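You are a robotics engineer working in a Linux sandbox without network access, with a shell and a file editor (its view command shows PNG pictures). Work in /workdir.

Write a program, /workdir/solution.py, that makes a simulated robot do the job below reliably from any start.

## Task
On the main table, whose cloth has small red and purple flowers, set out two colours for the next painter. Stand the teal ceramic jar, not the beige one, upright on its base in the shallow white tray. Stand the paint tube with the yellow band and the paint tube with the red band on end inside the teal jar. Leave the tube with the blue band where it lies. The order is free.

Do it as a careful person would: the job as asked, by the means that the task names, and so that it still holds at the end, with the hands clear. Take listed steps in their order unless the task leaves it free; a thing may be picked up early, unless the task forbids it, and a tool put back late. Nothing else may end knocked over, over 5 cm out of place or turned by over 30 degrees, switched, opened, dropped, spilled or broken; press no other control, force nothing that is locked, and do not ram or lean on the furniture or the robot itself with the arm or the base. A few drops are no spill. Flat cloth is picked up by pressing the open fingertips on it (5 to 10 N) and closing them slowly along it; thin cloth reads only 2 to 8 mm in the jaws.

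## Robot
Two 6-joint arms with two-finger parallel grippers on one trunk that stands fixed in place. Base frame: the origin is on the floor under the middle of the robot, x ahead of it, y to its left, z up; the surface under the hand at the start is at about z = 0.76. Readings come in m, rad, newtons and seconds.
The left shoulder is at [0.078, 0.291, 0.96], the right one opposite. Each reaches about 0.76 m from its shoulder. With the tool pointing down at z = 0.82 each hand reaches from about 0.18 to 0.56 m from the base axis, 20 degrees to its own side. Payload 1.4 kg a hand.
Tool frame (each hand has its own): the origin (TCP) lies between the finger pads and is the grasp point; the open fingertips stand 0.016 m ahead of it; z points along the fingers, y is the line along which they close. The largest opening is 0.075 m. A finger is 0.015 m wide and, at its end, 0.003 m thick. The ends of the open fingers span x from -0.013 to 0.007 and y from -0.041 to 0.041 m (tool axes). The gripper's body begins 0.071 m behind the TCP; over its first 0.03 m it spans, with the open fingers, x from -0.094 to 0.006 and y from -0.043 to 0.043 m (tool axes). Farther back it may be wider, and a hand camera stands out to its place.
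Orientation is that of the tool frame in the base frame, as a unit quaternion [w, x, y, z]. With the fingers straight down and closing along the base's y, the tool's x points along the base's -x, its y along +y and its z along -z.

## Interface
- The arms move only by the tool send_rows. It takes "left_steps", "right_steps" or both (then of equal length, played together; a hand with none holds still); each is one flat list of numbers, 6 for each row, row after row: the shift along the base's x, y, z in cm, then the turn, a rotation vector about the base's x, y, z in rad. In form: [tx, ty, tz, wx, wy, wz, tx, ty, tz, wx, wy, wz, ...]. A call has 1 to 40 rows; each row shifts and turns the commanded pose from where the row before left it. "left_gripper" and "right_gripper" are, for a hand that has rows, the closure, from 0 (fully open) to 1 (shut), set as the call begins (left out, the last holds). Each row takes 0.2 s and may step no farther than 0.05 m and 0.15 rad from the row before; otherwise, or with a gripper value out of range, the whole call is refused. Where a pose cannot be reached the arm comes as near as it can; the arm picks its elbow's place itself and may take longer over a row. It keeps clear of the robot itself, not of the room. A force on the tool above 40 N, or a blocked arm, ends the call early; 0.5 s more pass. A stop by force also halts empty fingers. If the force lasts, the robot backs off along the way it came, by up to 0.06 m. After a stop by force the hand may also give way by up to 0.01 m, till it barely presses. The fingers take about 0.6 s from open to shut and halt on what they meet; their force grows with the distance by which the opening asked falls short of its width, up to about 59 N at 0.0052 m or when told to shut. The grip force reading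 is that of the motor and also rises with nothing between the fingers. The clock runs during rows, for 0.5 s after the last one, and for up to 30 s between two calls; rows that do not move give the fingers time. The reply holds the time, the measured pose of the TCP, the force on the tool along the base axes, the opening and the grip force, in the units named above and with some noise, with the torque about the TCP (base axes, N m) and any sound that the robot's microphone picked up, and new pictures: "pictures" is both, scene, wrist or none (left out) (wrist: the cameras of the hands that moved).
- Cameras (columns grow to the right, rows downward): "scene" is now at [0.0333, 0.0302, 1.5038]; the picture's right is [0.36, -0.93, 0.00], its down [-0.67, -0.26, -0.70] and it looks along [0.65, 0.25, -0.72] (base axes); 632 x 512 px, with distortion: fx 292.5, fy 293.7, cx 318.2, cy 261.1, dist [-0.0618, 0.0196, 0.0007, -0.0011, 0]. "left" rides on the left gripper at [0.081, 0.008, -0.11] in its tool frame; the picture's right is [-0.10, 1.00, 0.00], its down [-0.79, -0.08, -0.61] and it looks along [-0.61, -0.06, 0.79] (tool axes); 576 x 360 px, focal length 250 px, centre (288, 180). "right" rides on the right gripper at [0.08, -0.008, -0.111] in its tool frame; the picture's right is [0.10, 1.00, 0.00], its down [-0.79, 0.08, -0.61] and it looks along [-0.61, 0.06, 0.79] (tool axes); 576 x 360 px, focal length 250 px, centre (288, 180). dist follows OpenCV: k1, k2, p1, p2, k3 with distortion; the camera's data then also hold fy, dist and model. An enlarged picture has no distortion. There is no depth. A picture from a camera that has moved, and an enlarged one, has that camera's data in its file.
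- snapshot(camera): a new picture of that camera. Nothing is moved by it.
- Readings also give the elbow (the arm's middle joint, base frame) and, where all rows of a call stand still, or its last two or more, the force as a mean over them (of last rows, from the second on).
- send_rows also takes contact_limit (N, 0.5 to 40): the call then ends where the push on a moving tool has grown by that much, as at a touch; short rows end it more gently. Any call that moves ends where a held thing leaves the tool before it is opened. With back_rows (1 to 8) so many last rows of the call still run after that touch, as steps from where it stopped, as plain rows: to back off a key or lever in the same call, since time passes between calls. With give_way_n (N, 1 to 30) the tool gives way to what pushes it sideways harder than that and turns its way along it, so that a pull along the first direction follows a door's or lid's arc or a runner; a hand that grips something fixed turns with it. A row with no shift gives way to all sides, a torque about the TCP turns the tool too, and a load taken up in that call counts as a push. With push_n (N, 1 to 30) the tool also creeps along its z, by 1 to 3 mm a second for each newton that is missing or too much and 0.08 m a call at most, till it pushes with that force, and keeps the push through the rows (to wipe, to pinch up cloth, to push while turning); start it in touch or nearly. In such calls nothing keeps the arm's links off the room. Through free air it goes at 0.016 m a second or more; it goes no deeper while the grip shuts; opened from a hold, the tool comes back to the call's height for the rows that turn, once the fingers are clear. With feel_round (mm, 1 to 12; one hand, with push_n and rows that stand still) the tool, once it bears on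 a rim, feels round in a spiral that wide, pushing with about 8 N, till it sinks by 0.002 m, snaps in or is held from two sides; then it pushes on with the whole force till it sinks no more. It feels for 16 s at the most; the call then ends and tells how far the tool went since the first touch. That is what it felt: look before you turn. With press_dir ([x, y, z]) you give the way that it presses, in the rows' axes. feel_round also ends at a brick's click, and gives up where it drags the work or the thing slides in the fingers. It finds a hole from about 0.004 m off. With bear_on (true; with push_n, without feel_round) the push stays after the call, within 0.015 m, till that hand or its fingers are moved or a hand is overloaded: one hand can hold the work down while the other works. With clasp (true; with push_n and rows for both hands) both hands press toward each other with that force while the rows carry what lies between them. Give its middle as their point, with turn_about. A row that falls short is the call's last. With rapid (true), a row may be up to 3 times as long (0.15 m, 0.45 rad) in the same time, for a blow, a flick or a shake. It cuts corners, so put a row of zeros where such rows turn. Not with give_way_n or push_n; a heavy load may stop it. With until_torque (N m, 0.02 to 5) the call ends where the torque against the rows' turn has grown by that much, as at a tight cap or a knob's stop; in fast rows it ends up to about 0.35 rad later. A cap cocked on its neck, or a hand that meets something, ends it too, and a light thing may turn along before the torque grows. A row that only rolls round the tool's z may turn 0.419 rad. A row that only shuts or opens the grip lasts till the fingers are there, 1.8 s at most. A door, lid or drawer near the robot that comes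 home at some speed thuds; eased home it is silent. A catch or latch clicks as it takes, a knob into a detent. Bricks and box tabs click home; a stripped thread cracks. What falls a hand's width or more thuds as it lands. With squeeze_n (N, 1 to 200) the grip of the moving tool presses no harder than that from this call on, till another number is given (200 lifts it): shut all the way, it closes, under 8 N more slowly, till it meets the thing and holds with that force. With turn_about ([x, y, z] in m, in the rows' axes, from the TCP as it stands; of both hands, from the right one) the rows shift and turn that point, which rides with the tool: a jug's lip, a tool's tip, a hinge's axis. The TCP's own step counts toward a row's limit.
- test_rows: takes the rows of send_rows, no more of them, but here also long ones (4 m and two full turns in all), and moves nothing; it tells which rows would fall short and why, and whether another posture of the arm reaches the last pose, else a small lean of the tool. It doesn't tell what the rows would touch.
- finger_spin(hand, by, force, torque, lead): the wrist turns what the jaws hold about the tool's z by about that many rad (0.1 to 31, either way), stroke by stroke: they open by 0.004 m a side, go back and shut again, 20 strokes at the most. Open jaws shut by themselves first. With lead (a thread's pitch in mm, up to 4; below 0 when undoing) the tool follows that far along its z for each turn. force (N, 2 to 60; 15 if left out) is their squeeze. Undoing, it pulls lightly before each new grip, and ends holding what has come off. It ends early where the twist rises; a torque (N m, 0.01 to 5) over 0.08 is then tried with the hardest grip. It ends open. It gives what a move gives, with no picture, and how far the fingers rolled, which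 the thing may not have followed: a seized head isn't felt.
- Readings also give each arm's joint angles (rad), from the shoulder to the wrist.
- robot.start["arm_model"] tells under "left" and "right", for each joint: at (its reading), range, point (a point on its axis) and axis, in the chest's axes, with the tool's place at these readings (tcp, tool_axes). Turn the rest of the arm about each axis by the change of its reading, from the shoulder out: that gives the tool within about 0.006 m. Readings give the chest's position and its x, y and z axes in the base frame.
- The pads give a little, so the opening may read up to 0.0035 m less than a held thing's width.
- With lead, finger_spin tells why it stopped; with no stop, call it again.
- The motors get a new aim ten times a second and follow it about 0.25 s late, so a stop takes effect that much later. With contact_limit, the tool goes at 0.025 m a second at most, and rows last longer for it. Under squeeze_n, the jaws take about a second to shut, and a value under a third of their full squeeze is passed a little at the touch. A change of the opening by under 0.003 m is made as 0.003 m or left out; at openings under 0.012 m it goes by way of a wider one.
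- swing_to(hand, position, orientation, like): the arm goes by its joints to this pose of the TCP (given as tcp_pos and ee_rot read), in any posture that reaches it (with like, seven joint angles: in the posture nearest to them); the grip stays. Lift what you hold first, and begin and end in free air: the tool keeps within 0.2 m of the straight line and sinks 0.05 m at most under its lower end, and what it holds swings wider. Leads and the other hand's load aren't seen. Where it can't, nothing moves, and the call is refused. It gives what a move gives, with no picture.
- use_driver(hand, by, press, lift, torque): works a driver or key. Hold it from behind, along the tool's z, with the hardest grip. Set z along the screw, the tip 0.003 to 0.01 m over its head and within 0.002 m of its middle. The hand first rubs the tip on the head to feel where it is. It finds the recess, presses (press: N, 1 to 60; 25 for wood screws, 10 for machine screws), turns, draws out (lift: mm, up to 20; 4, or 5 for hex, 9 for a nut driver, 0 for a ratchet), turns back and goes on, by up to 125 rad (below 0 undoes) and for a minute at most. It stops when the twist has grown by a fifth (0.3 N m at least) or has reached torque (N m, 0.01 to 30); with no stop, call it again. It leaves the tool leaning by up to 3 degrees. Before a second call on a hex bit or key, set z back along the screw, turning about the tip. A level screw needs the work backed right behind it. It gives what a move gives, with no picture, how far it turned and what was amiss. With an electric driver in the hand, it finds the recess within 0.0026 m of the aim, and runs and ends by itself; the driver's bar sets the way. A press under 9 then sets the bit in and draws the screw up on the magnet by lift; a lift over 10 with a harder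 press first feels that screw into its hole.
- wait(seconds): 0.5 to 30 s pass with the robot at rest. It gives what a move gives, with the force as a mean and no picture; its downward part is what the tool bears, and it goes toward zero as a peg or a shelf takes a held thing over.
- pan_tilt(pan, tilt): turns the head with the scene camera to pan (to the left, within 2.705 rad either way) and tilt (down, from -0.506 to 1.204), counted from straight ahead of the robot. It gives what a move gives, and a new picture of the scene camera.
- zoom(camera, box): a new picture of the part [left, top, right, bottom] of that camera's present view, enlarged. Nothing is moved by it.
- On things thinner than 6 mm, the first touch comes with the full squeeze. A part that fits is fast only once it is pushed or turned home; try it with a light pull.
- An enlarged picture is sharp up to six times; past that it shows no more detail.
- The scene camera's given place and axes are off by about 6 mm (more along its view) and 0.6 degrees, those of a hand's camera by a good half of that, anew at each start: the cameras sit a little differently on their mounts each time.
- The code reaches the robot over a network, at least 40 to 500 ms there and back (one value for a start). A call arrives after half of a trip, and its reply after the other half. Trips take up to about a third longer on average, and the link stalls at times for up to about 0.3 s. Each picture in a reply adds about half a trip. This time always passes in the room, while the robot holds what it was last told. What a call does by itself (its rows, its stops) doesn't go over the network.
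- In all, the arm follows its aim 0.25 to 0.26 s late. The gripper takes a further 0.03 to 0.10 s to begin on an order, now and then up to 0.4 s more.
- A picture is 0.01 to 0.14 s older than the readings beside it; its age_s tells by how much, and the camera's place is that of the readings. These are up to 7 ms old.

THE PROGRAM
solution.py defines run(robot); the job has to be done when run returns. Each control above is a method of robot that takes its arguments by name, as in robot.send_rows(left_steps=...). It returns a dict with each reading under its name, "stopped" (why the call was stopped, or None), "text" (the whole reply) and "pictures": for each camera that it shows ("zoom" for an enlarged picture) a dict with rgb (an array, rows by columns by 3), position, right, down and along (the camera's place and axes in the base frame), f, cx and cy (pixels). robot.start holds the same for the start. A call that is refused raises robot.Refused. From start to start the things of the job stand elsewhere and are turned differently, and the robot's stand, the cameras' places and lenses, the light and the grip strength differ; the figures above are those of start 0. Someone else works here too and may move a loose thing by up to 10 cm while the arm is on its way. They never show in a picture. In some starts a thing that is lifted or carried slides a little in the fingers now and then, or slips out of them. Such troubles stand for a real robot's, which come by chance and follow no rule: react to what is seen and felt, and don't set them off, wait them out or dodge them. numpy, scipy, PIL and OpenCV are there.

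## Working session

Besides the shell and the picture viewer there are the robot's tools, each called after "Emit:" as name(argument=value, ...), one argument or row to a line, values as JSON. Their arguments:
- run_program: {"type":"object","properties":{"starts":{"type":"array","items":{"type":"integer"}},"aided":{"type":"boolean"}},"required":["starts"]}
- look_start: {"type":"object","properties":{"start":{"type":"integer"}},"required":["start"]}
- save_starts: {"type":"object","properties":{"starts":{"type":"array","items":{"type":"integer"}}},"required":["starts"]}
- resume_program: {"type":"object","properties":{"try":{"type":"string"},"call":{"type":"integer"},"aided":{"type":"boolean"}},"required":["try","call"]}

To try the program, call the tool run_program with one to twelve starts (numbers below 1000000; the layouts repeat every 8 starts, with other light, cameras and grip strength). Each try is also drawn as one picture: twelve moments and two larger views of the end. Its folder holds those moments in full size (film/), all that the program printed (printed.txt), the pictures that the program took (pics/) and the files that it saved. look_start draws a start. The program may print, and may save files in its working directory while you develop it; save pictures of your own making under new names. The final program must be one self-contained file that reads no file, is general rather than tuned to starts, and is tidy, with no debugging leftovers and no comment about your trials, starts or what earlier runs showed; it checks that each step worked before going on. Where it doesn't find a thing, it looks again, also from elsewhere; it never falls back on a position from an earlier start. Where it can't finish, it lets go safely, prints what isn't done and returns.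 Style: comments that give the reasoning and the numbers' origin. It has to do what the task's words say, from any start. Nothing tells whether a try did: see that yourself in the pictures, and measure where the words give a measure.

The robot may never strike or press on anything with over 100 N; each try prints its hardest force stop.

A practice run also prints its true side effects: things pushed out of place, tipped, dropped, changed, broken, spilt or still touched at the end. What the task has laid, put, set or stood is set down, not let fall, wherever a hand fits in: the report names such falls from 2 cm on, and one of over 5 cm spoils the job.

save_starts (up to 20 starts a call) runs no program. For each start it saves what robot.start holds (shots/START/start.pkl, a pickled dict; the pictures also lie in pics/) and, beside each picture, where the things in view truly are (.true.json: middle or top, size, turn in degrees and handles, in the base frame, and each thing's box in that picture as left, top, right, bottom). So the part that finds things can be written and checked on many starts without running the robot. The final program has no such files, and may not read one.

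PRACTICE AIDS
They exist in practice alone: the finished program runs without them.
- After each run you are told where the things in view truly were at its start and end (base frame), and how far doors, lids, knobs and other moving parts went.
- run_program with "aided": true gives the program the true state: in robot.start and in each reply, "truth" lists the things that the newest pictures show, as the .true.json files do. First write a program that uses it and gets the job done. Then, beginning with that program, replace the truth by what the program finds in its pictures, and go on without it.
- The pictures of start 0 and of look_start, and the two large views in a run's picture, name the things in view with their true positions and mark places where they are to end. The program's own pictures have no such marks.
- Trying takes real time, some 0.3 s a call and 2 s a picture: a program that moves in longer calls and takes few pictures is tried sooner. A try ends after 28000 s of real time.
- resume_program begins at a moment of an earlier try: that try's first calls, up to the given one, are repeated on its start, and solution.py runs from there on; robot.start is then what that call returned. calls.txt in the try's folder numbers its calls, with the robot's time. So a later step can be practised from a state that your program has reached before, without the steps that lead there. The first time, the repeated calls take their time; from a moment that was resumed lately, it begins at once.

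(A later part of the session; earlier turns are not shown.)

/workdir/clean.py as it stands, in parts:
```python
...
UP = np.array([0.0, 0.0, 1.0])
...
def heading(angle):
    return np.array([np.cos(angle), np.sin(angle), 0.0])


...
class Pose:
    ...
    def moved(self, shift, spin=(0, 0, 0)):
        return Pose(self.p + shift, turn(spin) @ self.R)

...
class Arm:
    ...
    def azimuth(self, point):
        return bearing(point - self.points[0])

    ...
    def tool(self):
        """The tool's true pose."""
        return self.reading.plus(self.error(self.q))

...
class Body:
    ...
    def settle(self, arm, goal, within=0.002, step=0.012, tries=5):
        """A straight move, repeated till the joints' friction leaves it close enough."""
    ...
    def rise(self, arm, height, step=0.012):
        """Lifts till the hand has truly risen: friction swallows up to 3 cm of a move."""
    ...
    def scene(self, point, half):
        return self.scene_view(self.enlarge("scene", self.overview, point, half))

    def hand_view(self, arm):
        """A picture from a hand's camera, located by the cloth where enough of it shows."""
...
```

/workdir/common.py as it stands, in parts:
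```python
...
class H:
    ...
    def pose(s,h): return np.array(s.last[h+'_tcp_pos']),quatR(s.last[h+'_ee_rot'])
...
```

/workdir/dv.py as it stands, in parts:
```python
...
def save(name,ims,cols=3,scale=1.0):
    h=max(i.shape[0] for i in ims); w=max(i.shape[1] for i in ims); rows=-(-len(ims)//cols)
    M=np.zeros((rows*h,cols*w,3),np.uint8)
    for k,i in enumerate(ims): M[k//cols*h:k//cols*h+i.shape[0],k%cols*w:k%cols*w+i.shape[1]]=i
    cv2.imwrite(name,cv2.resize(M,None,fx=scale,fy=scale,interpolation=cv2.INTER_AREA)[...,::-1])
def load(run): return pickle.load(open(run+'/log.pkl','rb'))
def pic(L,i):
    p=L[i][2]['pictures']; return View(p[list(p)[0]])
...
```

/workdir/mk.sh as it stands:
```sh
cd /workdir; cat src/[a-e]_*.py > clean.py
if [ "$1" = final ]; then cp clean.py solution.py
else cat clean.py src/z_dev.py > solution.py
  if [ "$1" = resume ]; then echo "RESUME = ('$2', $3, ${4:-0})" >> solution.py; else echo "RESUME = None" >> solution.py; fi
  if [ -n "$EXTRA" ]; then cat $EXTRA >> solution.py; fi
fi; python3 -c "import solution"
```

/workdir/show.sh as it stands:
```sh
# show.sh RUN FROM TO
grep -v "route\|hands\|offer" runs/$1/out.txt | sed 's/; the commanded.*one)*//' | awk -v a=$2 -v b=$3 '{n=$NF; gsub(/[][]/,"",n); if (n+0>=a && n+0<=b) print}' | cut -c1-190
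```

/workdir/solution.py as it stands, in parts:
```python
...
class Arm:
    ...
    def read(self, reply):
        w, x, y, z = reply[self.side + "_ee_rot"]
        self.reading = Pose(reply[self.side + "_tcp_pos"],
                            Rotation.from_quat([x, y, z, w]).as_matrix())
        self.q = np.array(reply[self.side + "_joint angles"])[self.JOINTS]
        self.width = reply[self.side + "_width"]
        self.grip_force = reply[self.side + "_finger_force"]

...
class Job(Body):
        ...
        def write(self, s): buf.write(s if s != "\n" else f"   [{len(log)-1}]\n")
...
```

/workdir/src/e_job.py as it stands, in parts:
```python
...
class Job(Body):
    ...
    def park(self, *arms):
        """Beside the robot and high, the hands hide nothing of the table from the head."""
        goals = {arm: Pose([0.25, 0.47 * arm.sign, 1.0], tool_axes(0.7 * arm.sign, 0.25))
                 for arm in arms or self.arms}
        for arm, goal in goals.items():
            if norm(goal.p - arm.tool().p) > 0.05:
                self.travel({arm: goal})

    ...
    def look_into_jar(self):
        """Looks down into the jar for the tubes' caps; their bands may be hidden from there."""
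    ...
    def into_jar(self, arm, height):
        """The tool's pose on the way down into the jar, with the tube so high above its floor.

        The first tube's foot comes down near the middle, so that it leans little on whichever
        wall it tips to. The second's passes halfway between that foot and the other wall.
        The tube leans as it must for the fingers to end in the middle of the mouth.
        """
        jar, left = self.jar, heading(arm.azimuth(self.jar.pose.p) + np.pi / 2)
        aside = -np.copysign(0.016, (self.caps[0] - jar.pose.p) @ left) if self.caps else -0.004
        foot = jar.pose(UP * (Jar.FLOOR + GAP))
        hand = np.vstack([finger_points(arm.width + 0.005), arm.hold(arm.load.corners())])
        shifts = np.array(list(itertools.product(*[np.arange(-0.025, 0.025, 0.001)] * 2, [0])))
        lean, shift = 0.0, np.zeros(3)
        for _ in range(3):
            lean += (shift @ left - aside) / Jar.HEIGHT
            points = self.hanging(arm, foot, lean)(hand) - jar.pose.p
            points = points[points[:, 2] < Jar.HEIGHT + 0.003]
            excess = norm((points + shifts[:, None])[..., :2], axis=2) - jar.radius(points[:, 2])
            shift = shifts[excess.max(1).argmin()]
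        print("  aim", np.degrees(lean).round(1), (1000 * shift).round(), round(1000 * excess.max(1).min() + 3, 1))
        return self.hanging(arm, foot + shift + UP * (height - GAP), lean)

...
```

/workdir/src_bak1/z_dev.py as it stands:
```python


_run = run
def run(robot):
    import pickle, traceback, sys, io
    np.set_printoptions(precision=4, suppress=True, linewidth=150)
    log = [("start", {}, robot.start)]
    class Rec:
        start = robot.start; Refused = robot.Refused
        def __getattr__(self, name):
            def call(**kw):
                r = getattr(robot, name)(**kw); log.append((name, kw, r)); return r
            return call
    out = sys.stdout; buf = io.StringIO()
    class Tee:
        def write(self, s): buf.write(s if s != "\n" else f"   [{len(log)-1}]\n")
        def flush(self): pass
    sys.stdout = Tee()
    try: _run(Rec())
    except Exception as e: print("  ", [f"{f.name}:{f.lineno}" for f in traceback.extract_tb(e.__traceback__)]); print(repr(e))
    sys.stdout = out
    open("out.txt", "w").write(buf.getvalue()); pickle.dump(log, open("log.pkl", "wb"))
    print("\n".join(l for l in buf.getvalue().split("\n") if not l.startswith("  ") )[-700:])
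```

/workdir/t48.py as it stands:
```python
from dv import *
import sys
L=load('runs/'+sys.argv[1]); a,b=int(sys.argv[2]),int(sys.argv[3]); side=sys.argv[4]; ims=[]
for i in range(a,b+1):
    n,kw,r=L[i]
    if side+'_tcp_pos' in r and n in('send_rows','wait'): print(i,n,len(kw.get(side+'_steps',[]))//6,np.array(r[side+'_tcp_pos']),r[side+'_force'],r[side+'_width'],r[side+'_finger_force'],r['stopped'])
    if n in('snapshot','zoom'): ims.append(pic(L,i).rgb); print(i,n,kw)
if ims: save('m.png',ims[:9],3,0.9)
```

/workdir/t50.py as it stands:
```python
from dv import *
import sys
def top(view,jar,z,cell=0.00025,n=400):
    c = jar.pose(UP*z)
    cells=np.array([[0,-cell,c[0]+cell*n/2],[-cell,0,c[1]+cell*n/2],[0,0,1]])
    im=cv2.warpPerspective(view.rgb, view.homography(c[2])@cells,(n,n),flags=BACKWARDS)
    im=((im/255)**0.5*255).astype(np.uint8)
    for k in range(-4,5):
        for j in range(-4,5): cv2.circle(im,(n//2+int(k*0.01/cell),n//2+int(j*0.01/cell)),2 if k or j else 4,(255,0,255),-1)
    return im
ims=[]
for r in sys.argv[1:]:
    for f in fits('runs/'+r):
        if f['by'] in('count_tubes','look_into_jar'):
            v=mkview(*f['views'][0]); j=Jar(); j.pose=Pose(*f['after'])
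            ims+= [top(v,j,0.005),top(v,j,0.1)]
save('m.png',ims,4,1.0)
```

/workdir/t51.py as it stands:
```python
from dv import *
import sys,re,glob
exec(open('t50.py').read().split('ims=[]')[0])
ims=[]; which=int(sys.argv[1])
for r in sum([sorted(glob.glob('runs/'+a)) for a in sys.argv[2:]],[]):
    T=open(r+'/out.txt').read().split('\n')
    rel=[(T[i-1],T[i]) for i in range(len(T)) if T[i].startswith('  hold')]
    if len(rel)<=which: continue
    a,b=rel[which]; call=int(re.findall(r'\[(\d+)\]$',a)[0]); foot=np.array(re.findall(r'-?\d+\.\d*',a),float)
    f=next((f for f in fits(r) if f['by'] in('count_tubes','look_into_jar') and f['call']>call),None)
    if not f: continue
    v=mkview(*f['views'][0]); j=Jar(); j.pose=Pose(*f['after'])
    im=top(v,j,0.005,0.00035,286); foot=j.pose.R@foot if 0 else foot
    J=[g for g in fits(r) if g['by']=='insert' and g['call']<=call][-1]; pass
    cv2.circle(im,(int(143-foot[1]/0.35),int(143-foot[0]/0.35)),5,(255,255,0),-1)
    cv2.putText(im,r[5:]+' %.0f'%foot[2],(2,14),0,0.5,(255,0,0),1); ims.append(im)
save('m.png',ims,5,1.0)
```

Emit:
run_program(
  starts=[31,32,33,34,35,36,37,38],
)

```text
start 31: the program ran to its end; ended at 392 s after 251 calls; force stops 0; side effects: none; picture: runs/079_start31/film.png
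truly, at the start (base frame, m): brush jar middle [0.78, 0.16, 0.825], turned 90.0 degrees; white paint tray top [0.58, 0.16, 0.763], turned 90.0 degrees; lemon yellow paint tube middle [0.518, -0.05, 0.771], turned -174.0 degrees; cadmium red paint tube middle [0.518, -0.1, 0.771], turned 178.0 degrees; ultramarine paint tube middle [0.518, -0.15, 0.771], turned 170.0 degrees; paint tray middle [0.58, 0.16, 0.772], turned 90.0 degrees; drawing pencil middle [0.52, -0.34, 0.764], turned 110.0 degrees
truly, at the end (base frame, m): brush jar middle [0.586, 0.159, 0.829], turned 74.0 degrees; white paint tray top [0.58, 0.16, 0.763], turned 90.0 degrees; lemon yellow paint tube middle [0.598, 0.173, 0.817], turned 75.0 degrees; brush jar top [0.586, 0.159, 0.768], turned 74.0 degrees; cadmium red paint tube middle [0.593, 0.155, 0.819], turned 75.0 degrees; drawing pencil middle [0.52, -0.34, 0.764], turned 110.0 degrees; paper sign middle [0.54, -0.64, 0.76], its own corners [[0.658, -0.501, 0.76], [0.448, -0.483, 0.76], [0.422, -0.779, 0.76], [0.632, -0.797, 0.76]], 100% lying open
Done: the teal jar stands in the tray, with both tubes in it.   [251]

start 32: the program ran to its end; ended at 477 s after 256 calls; force stops 0; side effects: none; picture: runs/079_start32/film.png
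truly, at the start (base frame, m): brush jar middle [0.78, 0.16, 0.825], turned 90.0 degrees; white paint tray top [0.58, 0.16, 0.763], turned 90.0 degrees; lemon yellow paint tube middle [0.518, -0.05, 0.771], turned -174.0 degrees; brush jar top [0.78, 0.16, 0.764], turned 90.0 degrees; cadmium red paint tube middle [0.518, -0.1, 0.771], turned 178.0 degrees; ultramarine paint tube middle [0.518, -0.149, 0.771], turned 170.0 degrees; paint tray middle [0.58, 0.16, 0.772], turned 90.0 degrees; drawing pencil middle [0.52, -0.34, 0.764], turned 110.0 degrees
truly, at the end (base frame, m): brush jar middle [0.586, 0.161, 0.829], turned 82.0 degrees; lemon yellow paint tube middle [0.586, 0.158, 0.816], turned -169.0 degrees; cadmium red paint tube middle [0.589, 0.18, 0.821], turned -98.0 degrees; drawing pencil middle [0.52, -0.34, 0.764], turned 110.0 degrees; paper sign middle [0.54, -0.64, 0.76], its own corners [[0.658, -0.501, 0.76], [0.449, -0.483, 0.76], [0.423, -0.779, 0.76], [0.632, -0.797, 0.76]], 100% lying open
Done: the teal jar stands in the tray, with both tubes in it.   [256]

start 33: the program ran to its end; ended at 484 s after 319 calls; force stops 0; side effects: none; picture: runs/079_start33/film.png
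truly, at the start (base frame, m): brush jar middle [0.78, 0.21, 0.825], turned 90.0 degrees; white paint tray top [0.58, 0.21, 0.763], turned 90.0 degrees; lemon yellow paint tube middle [0.518, 0.0, 0.771], turned -174.0 degrees; brush jar top [0.78, 0.21, 0.764], turned 90.0 degrees; cadmium red paint tube middle [0.518, -0.05, 0.771], turned 178.0 degrees; ultramarine paint tube middle [0.518, -0.099, 0.771], turned 170.0 degrees; paint tray middle [0.58, 0.21, 0.772], turned 90.0 degrees; drawing pencil middle [0.52, -0.29, 0.764], turned 110.0 degrees
truly, at the end (base frame, m): brush jar middle [0.582, 0.207, 0.829], turned 94.0 degrees; white paint tray top [0.58, 0.21, 0.763], turned 90.0 degrees; lemon yellow paint tube middle [0.596, 0.222, 0.818], turned 60.0 degrees; brush jar top [0.582, 0.207, 0.768], turned 94.0 degrees; cadmium red paint tube middle [0.591, 0.202, 0.819], turned 68.0 degrees; paper sign middle [0.54, -0.59, 0.76], its own corners [[0.658, -0.451, 0.76], [0.449, -0.433, 0.76], [0.423, -0.729, 0.76], [0.632, -0.747, 0.76]], 100% lying open; drawing pencil middle [0.52, -0.29, 0.764], turned 110.0 degrees
Done: the teal jar stands in the tray, with both tubes in it.   [319]

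start 34: the program ran to its end; ended at 423 s after 283 calls; force stops 0; side effects: none; picture: runs/079_start34/film.png
truly, at the start (base frame, m): brush jar middle [0.78, 0.16, 0.825], turned 90.0 degrees; white paint tray top [0.58, 0.16, 0.763], turned 90.0 degrees; lemon yellow paint tube middle [0.518, -0.05, 0.771], turned -174.0 degrees; brush jar top [0.78, 0.16, 0.764], turned 90.0 degrees; cadmium red paint tube middle [0.518, -0.1, 0.771], turned 178.0 degrees; ultramarine paint tube middle [0.518, -0.15, 0.771], turned 170.0 degrees; drawing pencil middle [0.52, -0.34, 0.764], turned 110.0 degrees; paint tray middle [0.58, 0.16, 0.772], turned 90.0 degrees; silk flower sprig middle [0.72, -0.05, 0.78], turned 100.0 degrees
truly, at the end (base frame, m): brush jar middle [0.583, 0.16, 0.829], turned 86.0 degrees; white paint tray top [0.58, 0.16, 0.763], turned 90.0 degrees; lemon yellow paint tube middle [0.592, 0.176, 0.816], turned 86.0 degrees; brush jar top [0.583, 0.16, 0.768], turned 86.0 degrees; cadmium red paint tube middle [0.59, 0.158, 0.819], turned 75.0 degrees; drawing pencil middle [0.52, -0.34, 0.764], turned 110.0 degrees; paper sign middle [0.54, -0.64, 0.76], its own corners [[0.658, -0.501, 0.76], [0.448, -0.483, 0.76], [0.422, -0.779, 0.76], [0.632, -0.797, 0.76]], 100% lying open
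Done: the teal jar stands in the tray, with both tubes in it.   [283]

start 35: the program ran to its end; ended at 377 s after 243 calls; force stops 0; side effects: none; picture: runs/079_start35/film.png
truly, at the start (base frame, m): brush jar middle [0.78, 0.16, 0.825], turned 90.0 degrees; white paint tray top [0.58, 0.16, 0.763], turned 90.0 degrees; lemon yellow paint tube middle [0.518, -0.05, 0.771], turned -174.0 degrees; cadmium red paint tube middle [0.518, -0.1, 0.771], turned 178.0 degrees; ultramarine paint tube middle [0.518, -0.149, 0.771], turned 170.0 degrees; paint tray middle [0.58, 0.16, 0.772], turned 90.0 degrees; drawing pencil middle [0.52, -0.34, 0.764], turned 110.0 degrees
truly, at the end (base frame, m): brush jar middle [0.584, 0.159, 0.829], turned 87.0 degrees; white paint tray top [0.58, 0.16, 0.763], turned 90.0 degrees; lemon yellow paint tube middle [0.585, 0.168, 0.812], turned 85.0 degrees; brush jar top [0.584, 0.159, 0.768], turned 87.0 degrees; cadmium red paint tube middle [0.588, 0.153, 0.818], turned 63.0 degrees; drawing pencil middle [0.52, -0.34, 0.764], turned 110.0 degrees; paper sign middle [0.54, -0.64, 0.76], its own corners [[0.658, -0.501, 0.76], [0.449, -0.483, 0.76], [0.423, -0.779, 0.76], [0.632, -0.797, 0.76]], 100% lying open
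Done: the teal jar stands in the tray, with both tubes in it.   [243]

start 36: the program ran to its end; ended at 422 s after 250 calls; force stops 0; side effects: none; picture: runs/079_start36/film.png
truly, at the start (base frame, m): brush jar middle [0.78, 0.16, 0.825], turned 90.0 degrees; white paint tray top [0.58, 0.16, 0.763], turned 90.0 degrees; lemon yellow paint tube middle [0.518, -0.05, 0.771], turned -174.0 degrees; brush jar top [0.78, 0.16, 0.764], turned 90.0 degrees; cadmium red paint tube middle [0.518, -0.1, 0.771], turned 178.0 degrees; paint tray middle [0.58, 0.16, 0.772], turned 90.0 degrees; ultramarine paint tube middle [0.518, -0.15, 0.771], turned 170.0 degrees
truly, at the end (base frame, m): brush jar middle [0.588, 0.159, 0.829], turned 82.0 degrees; white paint tray top [0.58, 0.16, 0.763], turned 90.0 degrees; lemon yellow paint tube middle [0.601, 0.171, 0.816], turned 63.0 degrees; brush jar top [0.588, 0.159, 0.768], turned 82.0 degrees; cadmium red paint tube middle [0.595, 0.154, 0.819], turned 74.0 degrees; drawing pencil middle [0.52, -0.34, 0.764], turned 110.0 degrees; paper sign middle [0.54, -0.64, 0.76], its own corners [[0.658, -0.501, 0.76], [0.448, -0.483, 0.76], [0.422, -0.779, 0.76], [0.632, -0.797, 0.76]], 100% lying open
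Done: the teal jar stands in the tray, with both tubes in it.   [250]

start 37: the program ran to its end; ended at 385 s after 246 calls; force stops 0; side effects: none; picture: runs/079_start37/film.png
truly, at the start (base frame, m): brush jar middle [0.78, 0.21, 0.825], turned 90.0 degrees; white paint tray top [0.58, 0.21, 0.763], turned 90.0 degrees; lemon yellow paint tube middle [0.518, 0.0, 0.771], turned -174.0 degrees; cadmium red paint tube middle [0.518, -0.05, 0.771], turned 178.0 degrees; paint tray middle [0.58, 0.21, 0.772], turned 90.0 degrees; ultramarine paint tube middle [0.518, -0.099, 0.771], turned 170.0 degrees; drawing pencil middle [0.52, -0.29, 0.764], turned 110.0 degrees
truly, at the end (base frame, m): brush jar middle [0.587, 0.206, 0.829], turned 85.0 degrees; white paint tray top [0.58, 0.21, 0.763], turned 90.0 degrees; lemon yellow paint tube middle [0.588, 0.215, 0.812], turned 96.0 degrees; brush jar top [0.587, 0.206, 0.768], turned 85.0 degrees; cadmium red paint tube middle [0.591, 0.201, 0.818], turned 69.0 degrees; paper sign middle [0.54, -0.59, 0.76], its own corners [[0.658, -0.451, 0.76], [0.449, -0.433, 0.76], [0.423, -0.729, 0.76], [0.632, -0.747, 0.76]], 100% lying open; drawing pencil middle [0.52, -0.29, 0.764], turned 110.0 degrees
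Done: the teal jar stands in the tray, with both tubes in it.   [246]

start 38: the program ran to its end; ended at 423 s after 248 calls; force stops 0; side effects: none; picture: runs/079_start38/film.png
truly, at the start (base frame, m): brush jar middle [0.78, 0.16, 0.825], turned 90.0 degrees; white paint tray top [0.58, 0.16, 0.763], turned 90.0 degrees; lemon yellow paint tube middle [0.518, -0.05, 0.771], turned -174.0 degrees; cadmium red paint tube middle [0.518, -0.1, 0.771], turned 178.0 degrees; ultramarine paint tube middle [0.518, -0.149, 0.771], turned 170.0 degrees; paint tray middle [0.58, 0.16, 0.772], turned 90.0 degrees; drawing pencil middle [0.52, -0.34, 0.764], turned 110.0 degrees; silk flower sprig middle [0.72, -0.05, 0.78], turned 100.0 degrees
truly, at the end (base frame, m): brush jar middle [0.592, 0.158, 0.829], turned 83.0 degrees; white paint tray top [0.58, 0.16, 0.763], turned 90.0 degrees; lemon yellow paint tube middle [0.603, 0.174, 0.817], turned 79.0 degrees; brush jar top [0.592, 0.158, 0.768], turned 83.0 degrees; cadmium red paint tube middle [0.599, 0.155, 0.819], turned 75.0 degrees; drawing pencil middle [0.52, -0.34, 0.764], turned 110.0 degrees; paper sign middle [0.54, -0.64, 0.76], its own corners [[0.658, -0.501, 0.76], [0.449, -0.483, 0.76], [0.423, -0.779, 0.76], [0.632, -0.797, 0.76]], 100% lying open
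Done: the teal jar stands in the tray, with both tubes in it.   [248]
```

```bash
cd /workdir; python3 t51.py 0 '079*'; cp m.png m0.png; python3 t51.py 1 '079*'; python3 -c "
import cv2,numpy as np
a,b=cv2.imread('m0.png'),cv2.imread('m.png'); cv2.imwrite('m.png',np.vstack([a,b]))"; for r in runs/079*; do echo $r $(grep -h "  jar [0-9]" $r/out.txt | awk '{print $2}' | tr '\n' ' ') $(grep -h -B4 "  hold" $r/out.txt | grep aim | cut -c6-40| sed 's/ \[[0-9]*$//'); done
```

```text
runs/079_start31 0.7 0.63 0.62 0.61 0.68 0.64 0.6 0.64 2.4 [ 4. -5. 0.] -4.3 [144] 6.2 [ 3. -17. 0.] -3.8 [236]
runs/079_start32 0.77 0.72 0.59 0.63 0.71 0.61 0.52 0.61 1.2 [ 6. -5. 0.] -5.2 [137] -8.4 [ 8. 15. 0.] -5.5 [243]
runs/079_start33 0.91 0.51 0.59 0.62 0.94 0.66 0.62 0.59 2.1 [ 2. -5. 0.] -4.5 [205] 6.5 [ 4. -17. 0.] -4.3 [305]
runs/079_start34 0.84 0.61 0.57 0.6 0.73 0.63 0.58 0.6 -1.0 [ 5. -5. 0.] -5.6 [168] 4.5 [ 1. -17. 0.] -5.2 [267]
runs/079_start35 0.69 0.59 0.58 0.59 0.66 0.57 0.63 0.58 0.9 [ 3. -5. 0.] -6.7 [140] 5.2 [ 2. -17. 0.] -3.9 [228]
runs/079_start36 0.56 0.53 0.62 0.63 0.64 0.62 0.64 0.64 -1.2 [ 2. -5. 0.] -6.1 [143] 5.8 [ 1. -18. 0.] -4.1 [235]
runs/079_start37 0.69 0.56 0.65 0.6 0.69 0.5 0.62 0.61 0.6 [ 6. -6. 0.] -5.7 [134] 5.0 [ 4. -17. 0.] -4.3 [231]
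runs/079_start38 0.65 0.6 0.62 0.67 0.68 0.52 0.64 0.6 0.4 [ 3. -5. 0.] -7.1 [140] 7.8 [ 2. -18. 0.] -3.9 [234]
```

View /workdir/m.png

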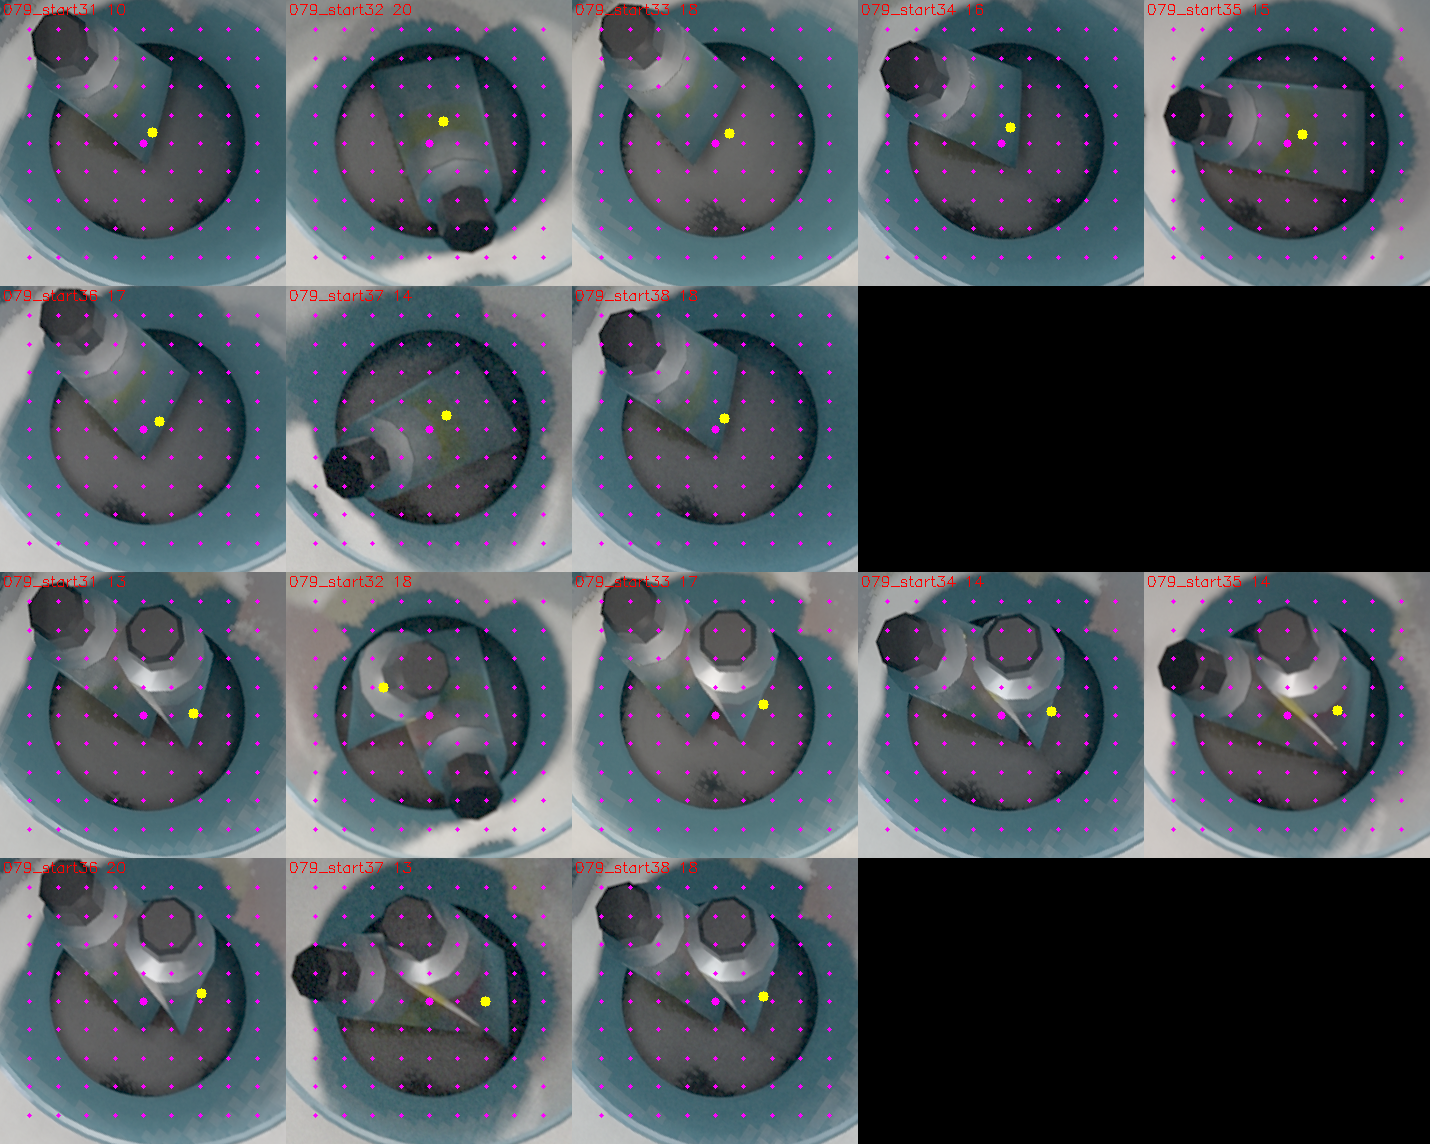

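```bash
cd /workdir; bash show.sh 079_start35 130 146; python3 t48.py 079_start35 138 146 left; bash show.sh 079_start37 128 138;  bash show.sh 079_start32 132 140; cat x_stop.py; tail -5 runs/079_start35/calls.txt | cut -c1-200; sed -n 140,146p runs/079_start35/calls.txt | cut -c1-150
```

```text
  in air 0.7 2 [ 0.9 -0.2 -0.7] [-0.3 -0.1  2.1] True 0.0223 4.1 -1.5   [132]
  jar 0.59 [0.  1.2 0. ] True   [132]
  aim 0.9 [ 3. -5.  0.] -6.8   [132]
  miss 0.0017667174544289494 0.759   [135]
  jar 0.58 [-0.  -0.7  0. ] True   [136]
  aim 0.9 [ 3. -5.  0.] -6.7   [136]
  miss 0.0018283446629318374 0.906   [139]
  jar 0.59 [ 0.1 -0.4  0. ] True   [140]
  aim 0.9 [ 3. -5.  0.] -6.7   [140]
  miss 0.0018985336677482716 1.016   [143]
  foot [ 2.9 -5.4 14.8]   [144]
  hold [ 0.  -1.6  9.1] [-0.4324 -0.0258 -0.9013]   [144]
138 send_rows 2 [0.5844 0.1548 0.8947] [7.5, -1.3, 0.0] 0.0223 4.0 None
139 send_rows 2 [0.5849 0.1538 0.8998] [7.0, -0.8, -0.3] 0.0223 4.7 None
140 snapshot {'camera': 'left'}
141 send_rows 7 [0.5874 0.1495 0.8829] [3.7, -0.1, -0.1] 0.0223 4.5 None
142 send_rows 2 [0.5866 0.15   0.8775] [3.4, -0.4, 0.5] 0.0223 4.2 None
143 send_rows 2 [0.5848 0.1507 0.8728] [4.2, -1.3, 0.7] 0.0223 4.2 None
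144 snapshot {'camera': 'left'}
145 send_rows 3 [0.5852 0.1503 0.8727] [6.9, -1.7, 1.4] 0.0274 0.1 None
146 send_rows 16 [0.5716 0.1548 0.9444] [1.2, 0.3, -2.1] 0.0274 0.0 None
  in air 0.72 2 [-0.4  0.1 -0.1] [ 0.2  0.5 -0.1] True 0.0226 3.9 -1.1   [128]
  jar 0.56 [-0.1  0.5  0. ] True   [128]
  aim 0.6 [ 6. -6.  0.] -5.7   [128]
  miss 0.0009325412481303287 0.859   [129]
  jar 0.65 [ 0.1 -0.3  0. ] True   [130]
  aim 0.6 [ 6. -6.  0.] -5.7   [130]
  miss 0.001894371629628281 0.977   [133]
  jar 0.6 [-0.3 -0.3  0. ] True   [134]
  aim 0.6 [ 6. -6.  0.] -5.7   [134]
  miss 0.002065978248610822 1.089   [136]
  foot [ 4.8 -6.1 14. ]   [137]
  hold [-2.1 -1.3  9.1] [-0.4372 -0.0248 -0.899 ]   [137]
  miss 0.002985961915040991 0.866   [132]
  jar 0.59 [-0.5  0.7  0. ] True   [133]
  aim 1.2 [ 6. -5.  0.] -5.2   [133]
  miss 0.0030186219641116846 1.0   [136]
  jar 0.63 [ 0.4 -0.5  0. ] True   [137]
  aim 1.2 [ 6. -5.  0.] -5.2   [137]
  miss 0.002796916058849411 1.114   [138]
  foot [ 7.4 -4.9 20. ]   [139]
  hold [-0.8 -1.   8. ] [-0.4535  0.0193 -0.8911]   [139]

_mj = Job.move_jar
def _move_jar(self):
    _mj(self)
    if self.in_tray(self.jar.pose.p): raise SystemError("stop")
Job.move_jar = _move_jar
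239 362.0 s zoom
240 369.6 s send_rows
241 369.6 s snapshot
242 369.9 s zoom
243 377.0 s send_rows
140 213.8 s snapshot
141 216.3 s send_rows
142 217.2 s send_rows
143 218.2 s send_rows
144 218.3 s snapshot
145 219.7 s send_rows
146 223.6 s send_rows
```

```bash
cd /workdir; cat > x_rel.py <<'E'

_rise = Job.rise
def _r(self, arm, height, step=0.012):
    if not (self.inside and height == 0.07 and step == 0.008): return _rise(self, arm, height, step)
    mouth = self.jar.pose(UP * 0.11); start = arm.tool()
    self.scene(mouth, 0.05)
    for h in (0.01, 0.02, 0.03, 0.04, 0.055):
        self.settle(arm, start.moved(UP * h), 0.003, 0.005, tries=2); self.scene(mouth, 0.05)
    self.robot.wait(seconds=3); self.scene(mouth, 0.05)
    _rise(self, arm, 0.03); self.park(); self.scene(mouth, 0.05); self.look_into_jar()
    raise SystemError("stop")
Job.rise = _r
E
EXTRA=x_rel.py bash mk.sh resume 079_start35 144
```

```text
(no output)
```

Emit:
resume_program(
  try="079_start35",
  call=144,
)

```text
start 35: the program ran to its end; ended at 288 s after 24 calls; force stops 0; side effects: none; picture: runs/080_start35/film.png
truly, at the start (base frame, m): brush jar middle [0.78, 0.16, 0.825], turned 90.0 degrees; white paint tray top [0.58, 0.16, 0.763], turned 90.0 degrees; lemon yellow paint tube middle [0.518, -0.05, 0.771], turned -174.0 degrees; cadmium red paint tube middle [0.518, -0.1, 0.771], turned 178.0 degrees; ultramarine paint tube middle [0.518, -0.149, 0.771], turned 170.0 degrees; paint tray middle [0.58, 0.16, 0.772], turned 90.0 degrees; drawing pencil middle [0.52, -0.34, 0.764], turned 110.0 degrees
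truly, at the end (base frame, m): brush jar middle [0.584, 0.159, 0.829], turned 88.0 degrees; lemon yellow paint tube middle [0.581, 0.166, 0.81], turned 97.0 degrees; cadmium red paint tube middle [0.518, -0.1, 0.771], turned 178.0 degrees; drawing pencil middle [0.52, -0.34, 0.764], turned 110.0 degrees; paper sign middle [0.54, -0.64, 0.76], its own corners [[0.658, -0.501, 0.76], [0.449, -0.483, 0.76], [0.423, -0.779, 0.76], [0.632, -0.797, 0.76]], 100% lying open
SystemError('stop')   [168]
```

```bash
cd /workdir; cat > t52.py <<'E'
from dv import *
import sys
L=load('runs/'+sys.argv[1]); ims=[pic(L,i).rgb for i in range(int(sys.argv[2]),len(L)) if L[i][0]=='zoom']
ims=[((i/255)**0.6*255).astype(np.uint8) for i in ims]
save('m.png',ims,5,0.55)
E
python3 t52.py 080_start35 145
```

```text
(no output)
```

View /workdir/m.png

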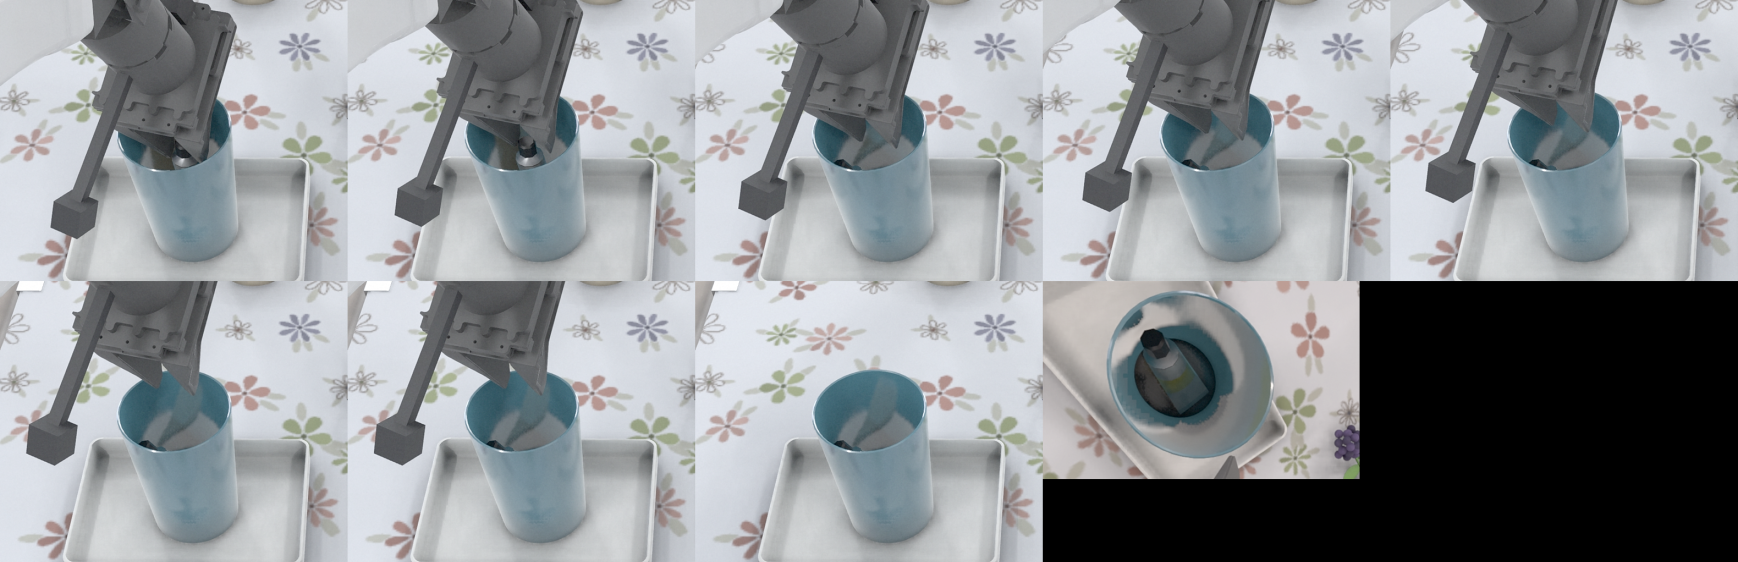

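```bash
cd /workdir; cat > x_rel.py <<'E'

_grip = Job.grip
def _g(self, arm, opening):
    if self.inside and arm.load is None and not hasattr(self, "did"):
        self.did = 1
        left = heading(arm.azimuth(self.jar.pose.p) + np.pi / 2)
        self.settle(arm, arm.tool().moved(left * SHIFT + UP * DZ), 0.0015, 0.004); self.hand_view(arm)
        print("foot", (1000 * ((arm.tool() @ arm.hold).p - self.jar.pose.p)).round(1))
        _grip(self, arm, opening); self.rise(arm, 0.07, 0.008); self.park(); self.look_into_jar()
        raise SystemError("stop")
    _grip(self, arm, opening)
Job.grip = _g
SHIFT, DZ = 0.007, 0.0
E
EXTRA=x_rel.py bash mk.sh resume 079_start35 144
```

```text
(no output)
```

Emit:
resume_program(
  try="079_start35",
  call=144,
)

```text
start 35: the program ran to its end; ended at 278 s after 11 calls; force stops 0; side effects: none; picture: runs/081_start35/film.png
truly, at the start (base frame, m): brush jar middle [0.78, 0.16, 0.825], turned 90.0 degrees; white paint tray top [0.58, 0.16, 0.763], turned 90.0 degrees; lemon yellow paint tube middle [0.518, -0.05, 0.771], turned -174.0 degrees; cadmium red paint tube middle [0.518, -0.1, 0.771], turned 178.0 degrees; ultramarine paint tube middle [0.518, -0.149, 0.771], turned 170.0 degrees; paint tray middle [0.58, 0.16, 0.772], turned 90.0 degrees; drawing pencil middle [0.52, -0.34, 0.764], turned 110.0 degrees
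truly, at the end (base frame, m): brush jar middle [0.584, 0.159, 0.829], turned 88.0 degrees; white paint tray top [0.58, 0.16, 0.763], turned 90.0 degrees; lemon yellow paint tube middle [0.592, 0.176, 0.817], turned 82.0 degrees; brush jar top [0.584, 0.159, 0.768], turned 88.0 degrees; cadmium red paint tube middle [0.518, -0.1, 0.771], turned 178.0 degrees; drawing pencil middle [0.52, -0.34, 0.764], turned 110.0 degrees; paper sign middle [0.54, -0.64, 0.76], its own corners [[0.658, -0.501, 0.76], [0.449, -0.483, 0.76], [0.423, -0.779, 0.76], [0.632, -0.797, 0.76]], 100% lying open
foot [ 3.1 -0.7 14.3]   [148]
SystemError('stop')   [155]
```

```bash
cd /workdir; EXTRA=x_rel.py bash mk.sh resume 079_start37 137
```

```text
(no output)
```

Emit:
resume_program(
  try="079_start37",
  call=137,
)

```text
start 37: the program ran to its end; ended at 264 s after 10 calls; force stops 0; side effects: none; picture: runs/082_start37/film.png
truly, at the start (base frame, m): brush jar middle [0.78, 0.21, 0.825], turned 90.0 degrees; white paint tray top [0.58, 0.21, 0.763], turned 90.0 degrees; lemon yellow paint tube middle [0.518, 0.0, 0.771], turned -174.0 degrees; cadmium red paint tube middle [0.518, -0.05, 0.771], turned 178.0 degrees; paint tray middle [0.58, 0.21, 0.772], turned 90.0 degrees; ultramarine paint tube middle [0.518, -0.099, 0.771], turned 170.0 degrees; drawing pencil middle [0.52, -0.29, 0.764], turned 110.0 degrees
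truly, at the end (base frame, m): brush jar middle [0.587, 0.206, 0.829], turned 85.0 degrees; lemon yellow paint tube middle [0.584, 0.212, 0.81], turned 107.0 degrees; cadmium red paint tube middle [0.518, -0.05, 0.771], turned 178.0 degrees; paper sign middle [0.54, -0.59, 0.76], its own corners [[0.658, -0.451, 0.76], [0.449, -0.433, 0.76], [0.423, -0.729, 0.76], [0.632, -0.747, 0.76]], 100% lying open; drawing pencil middle [0.52, -0.29, 0.764], turned 110.0 degrees
foot [ 6.3 -2.3 14.8]   [140]
SystemError('stop')   [147]
```

```bash
cd /workdir; EXTRA=x_rel.py bash mk.sh resume 079_start32 139
```

```text
(no output)
```

Emit:
resume_program(
  try="079_start32",
  call=139,
)

```text
start 32: the program ran to its end; ended at 318 s after 11 calls; force stops 0; side effects: none; picture: runs/083_start32/film.png
truly, at the start (base frame, m): brush jar middle [0.78, 0.16, 0.825], turned 90.0 degrees; white paint tray top [0.58, 0.16, 0.763], turned 90.0 degrees; lemon yellow paint tube middle [0.518, -0.05, 0.771], turned -174.0 degrees; brush jar top [0.78, 0.16, 0.764], turned 90.0 degrees; cadmium red paint tube middle [0.518, -0.1, 0.771], turned 178.0 degrees; ultramarine paint tube middle [0.518, -0.149, 0.771], turned 170.0 degrees; paint tray middle [0.58, 0.16, 0.772], turned 90.0 degrees; drawing pencil middle [0.52, -0.34, 0.764], turned 110.0 degrees
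truly, at the end (base frame, m): brush jar middle [0.586, 0.161, 0.829], turned 82.0 degrees; white paint tray top [0.58, 0.16, 0.763], turned 90.0 degrees; lemon yellow paint tube middle [0.606, 0.172, 0.819], turned 70.0 degrees; brush jar top [0.586, 0.161, 0.768], turned 82.0 degrees; cadmium red paint tube middle [0.518, -0.1, 0.771], turned 178.0 degrees; drawing pencil middle [0.52, -0.34, 0.764], turned 110.0 degrees; paper sign middle [0.54, -0.64, 0.76], its own corners [[0.658, -0.501, 0.76], [0.449, -0.483, 0.76], [0.423, -0.779, 0.76], [0.632, -0.797, 0.76]], 100% lying open
foot [ 7.9 -0.9 20.6]   [143]
SystemError('stop')   [150]
```

```bash
cd /workdir; python3 - <<'E'
p='src/e_job.py'; s=open(p).read()
a="@ left) if self.caps else -0.004"
print(s.count(a)); s=s.replace(a,"@ left) if self.caps else 0.0")
s=s.replace("comes down near the middle, so","comes down in the middle, so")
open(p,'w').write(s)
E
bash mk.sh; tail -3 solution.py; grep -n "aside" solution.py
```

```text
1
    open("out.txt", "w").write(buf.getvalue()); log[0][1]["fits"] = fits; pickle.dump(log, open("log.pkl", "wb"))
    print("\n".join(l for l in buf.getvalue().split("\n") if not l.startswith("  ") )[-700:])
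RESUME = None
1120:        # The camera looks past the fingers, so only a hand rolled aside lets it look down.
1482:        aside = -np.copysign(0.016, (self.caps[0] - jar.pose.p) @ left) if self.caps else 0.0
1488:            lean += (shift @ left - aside) / Jar.HEIGHT
```

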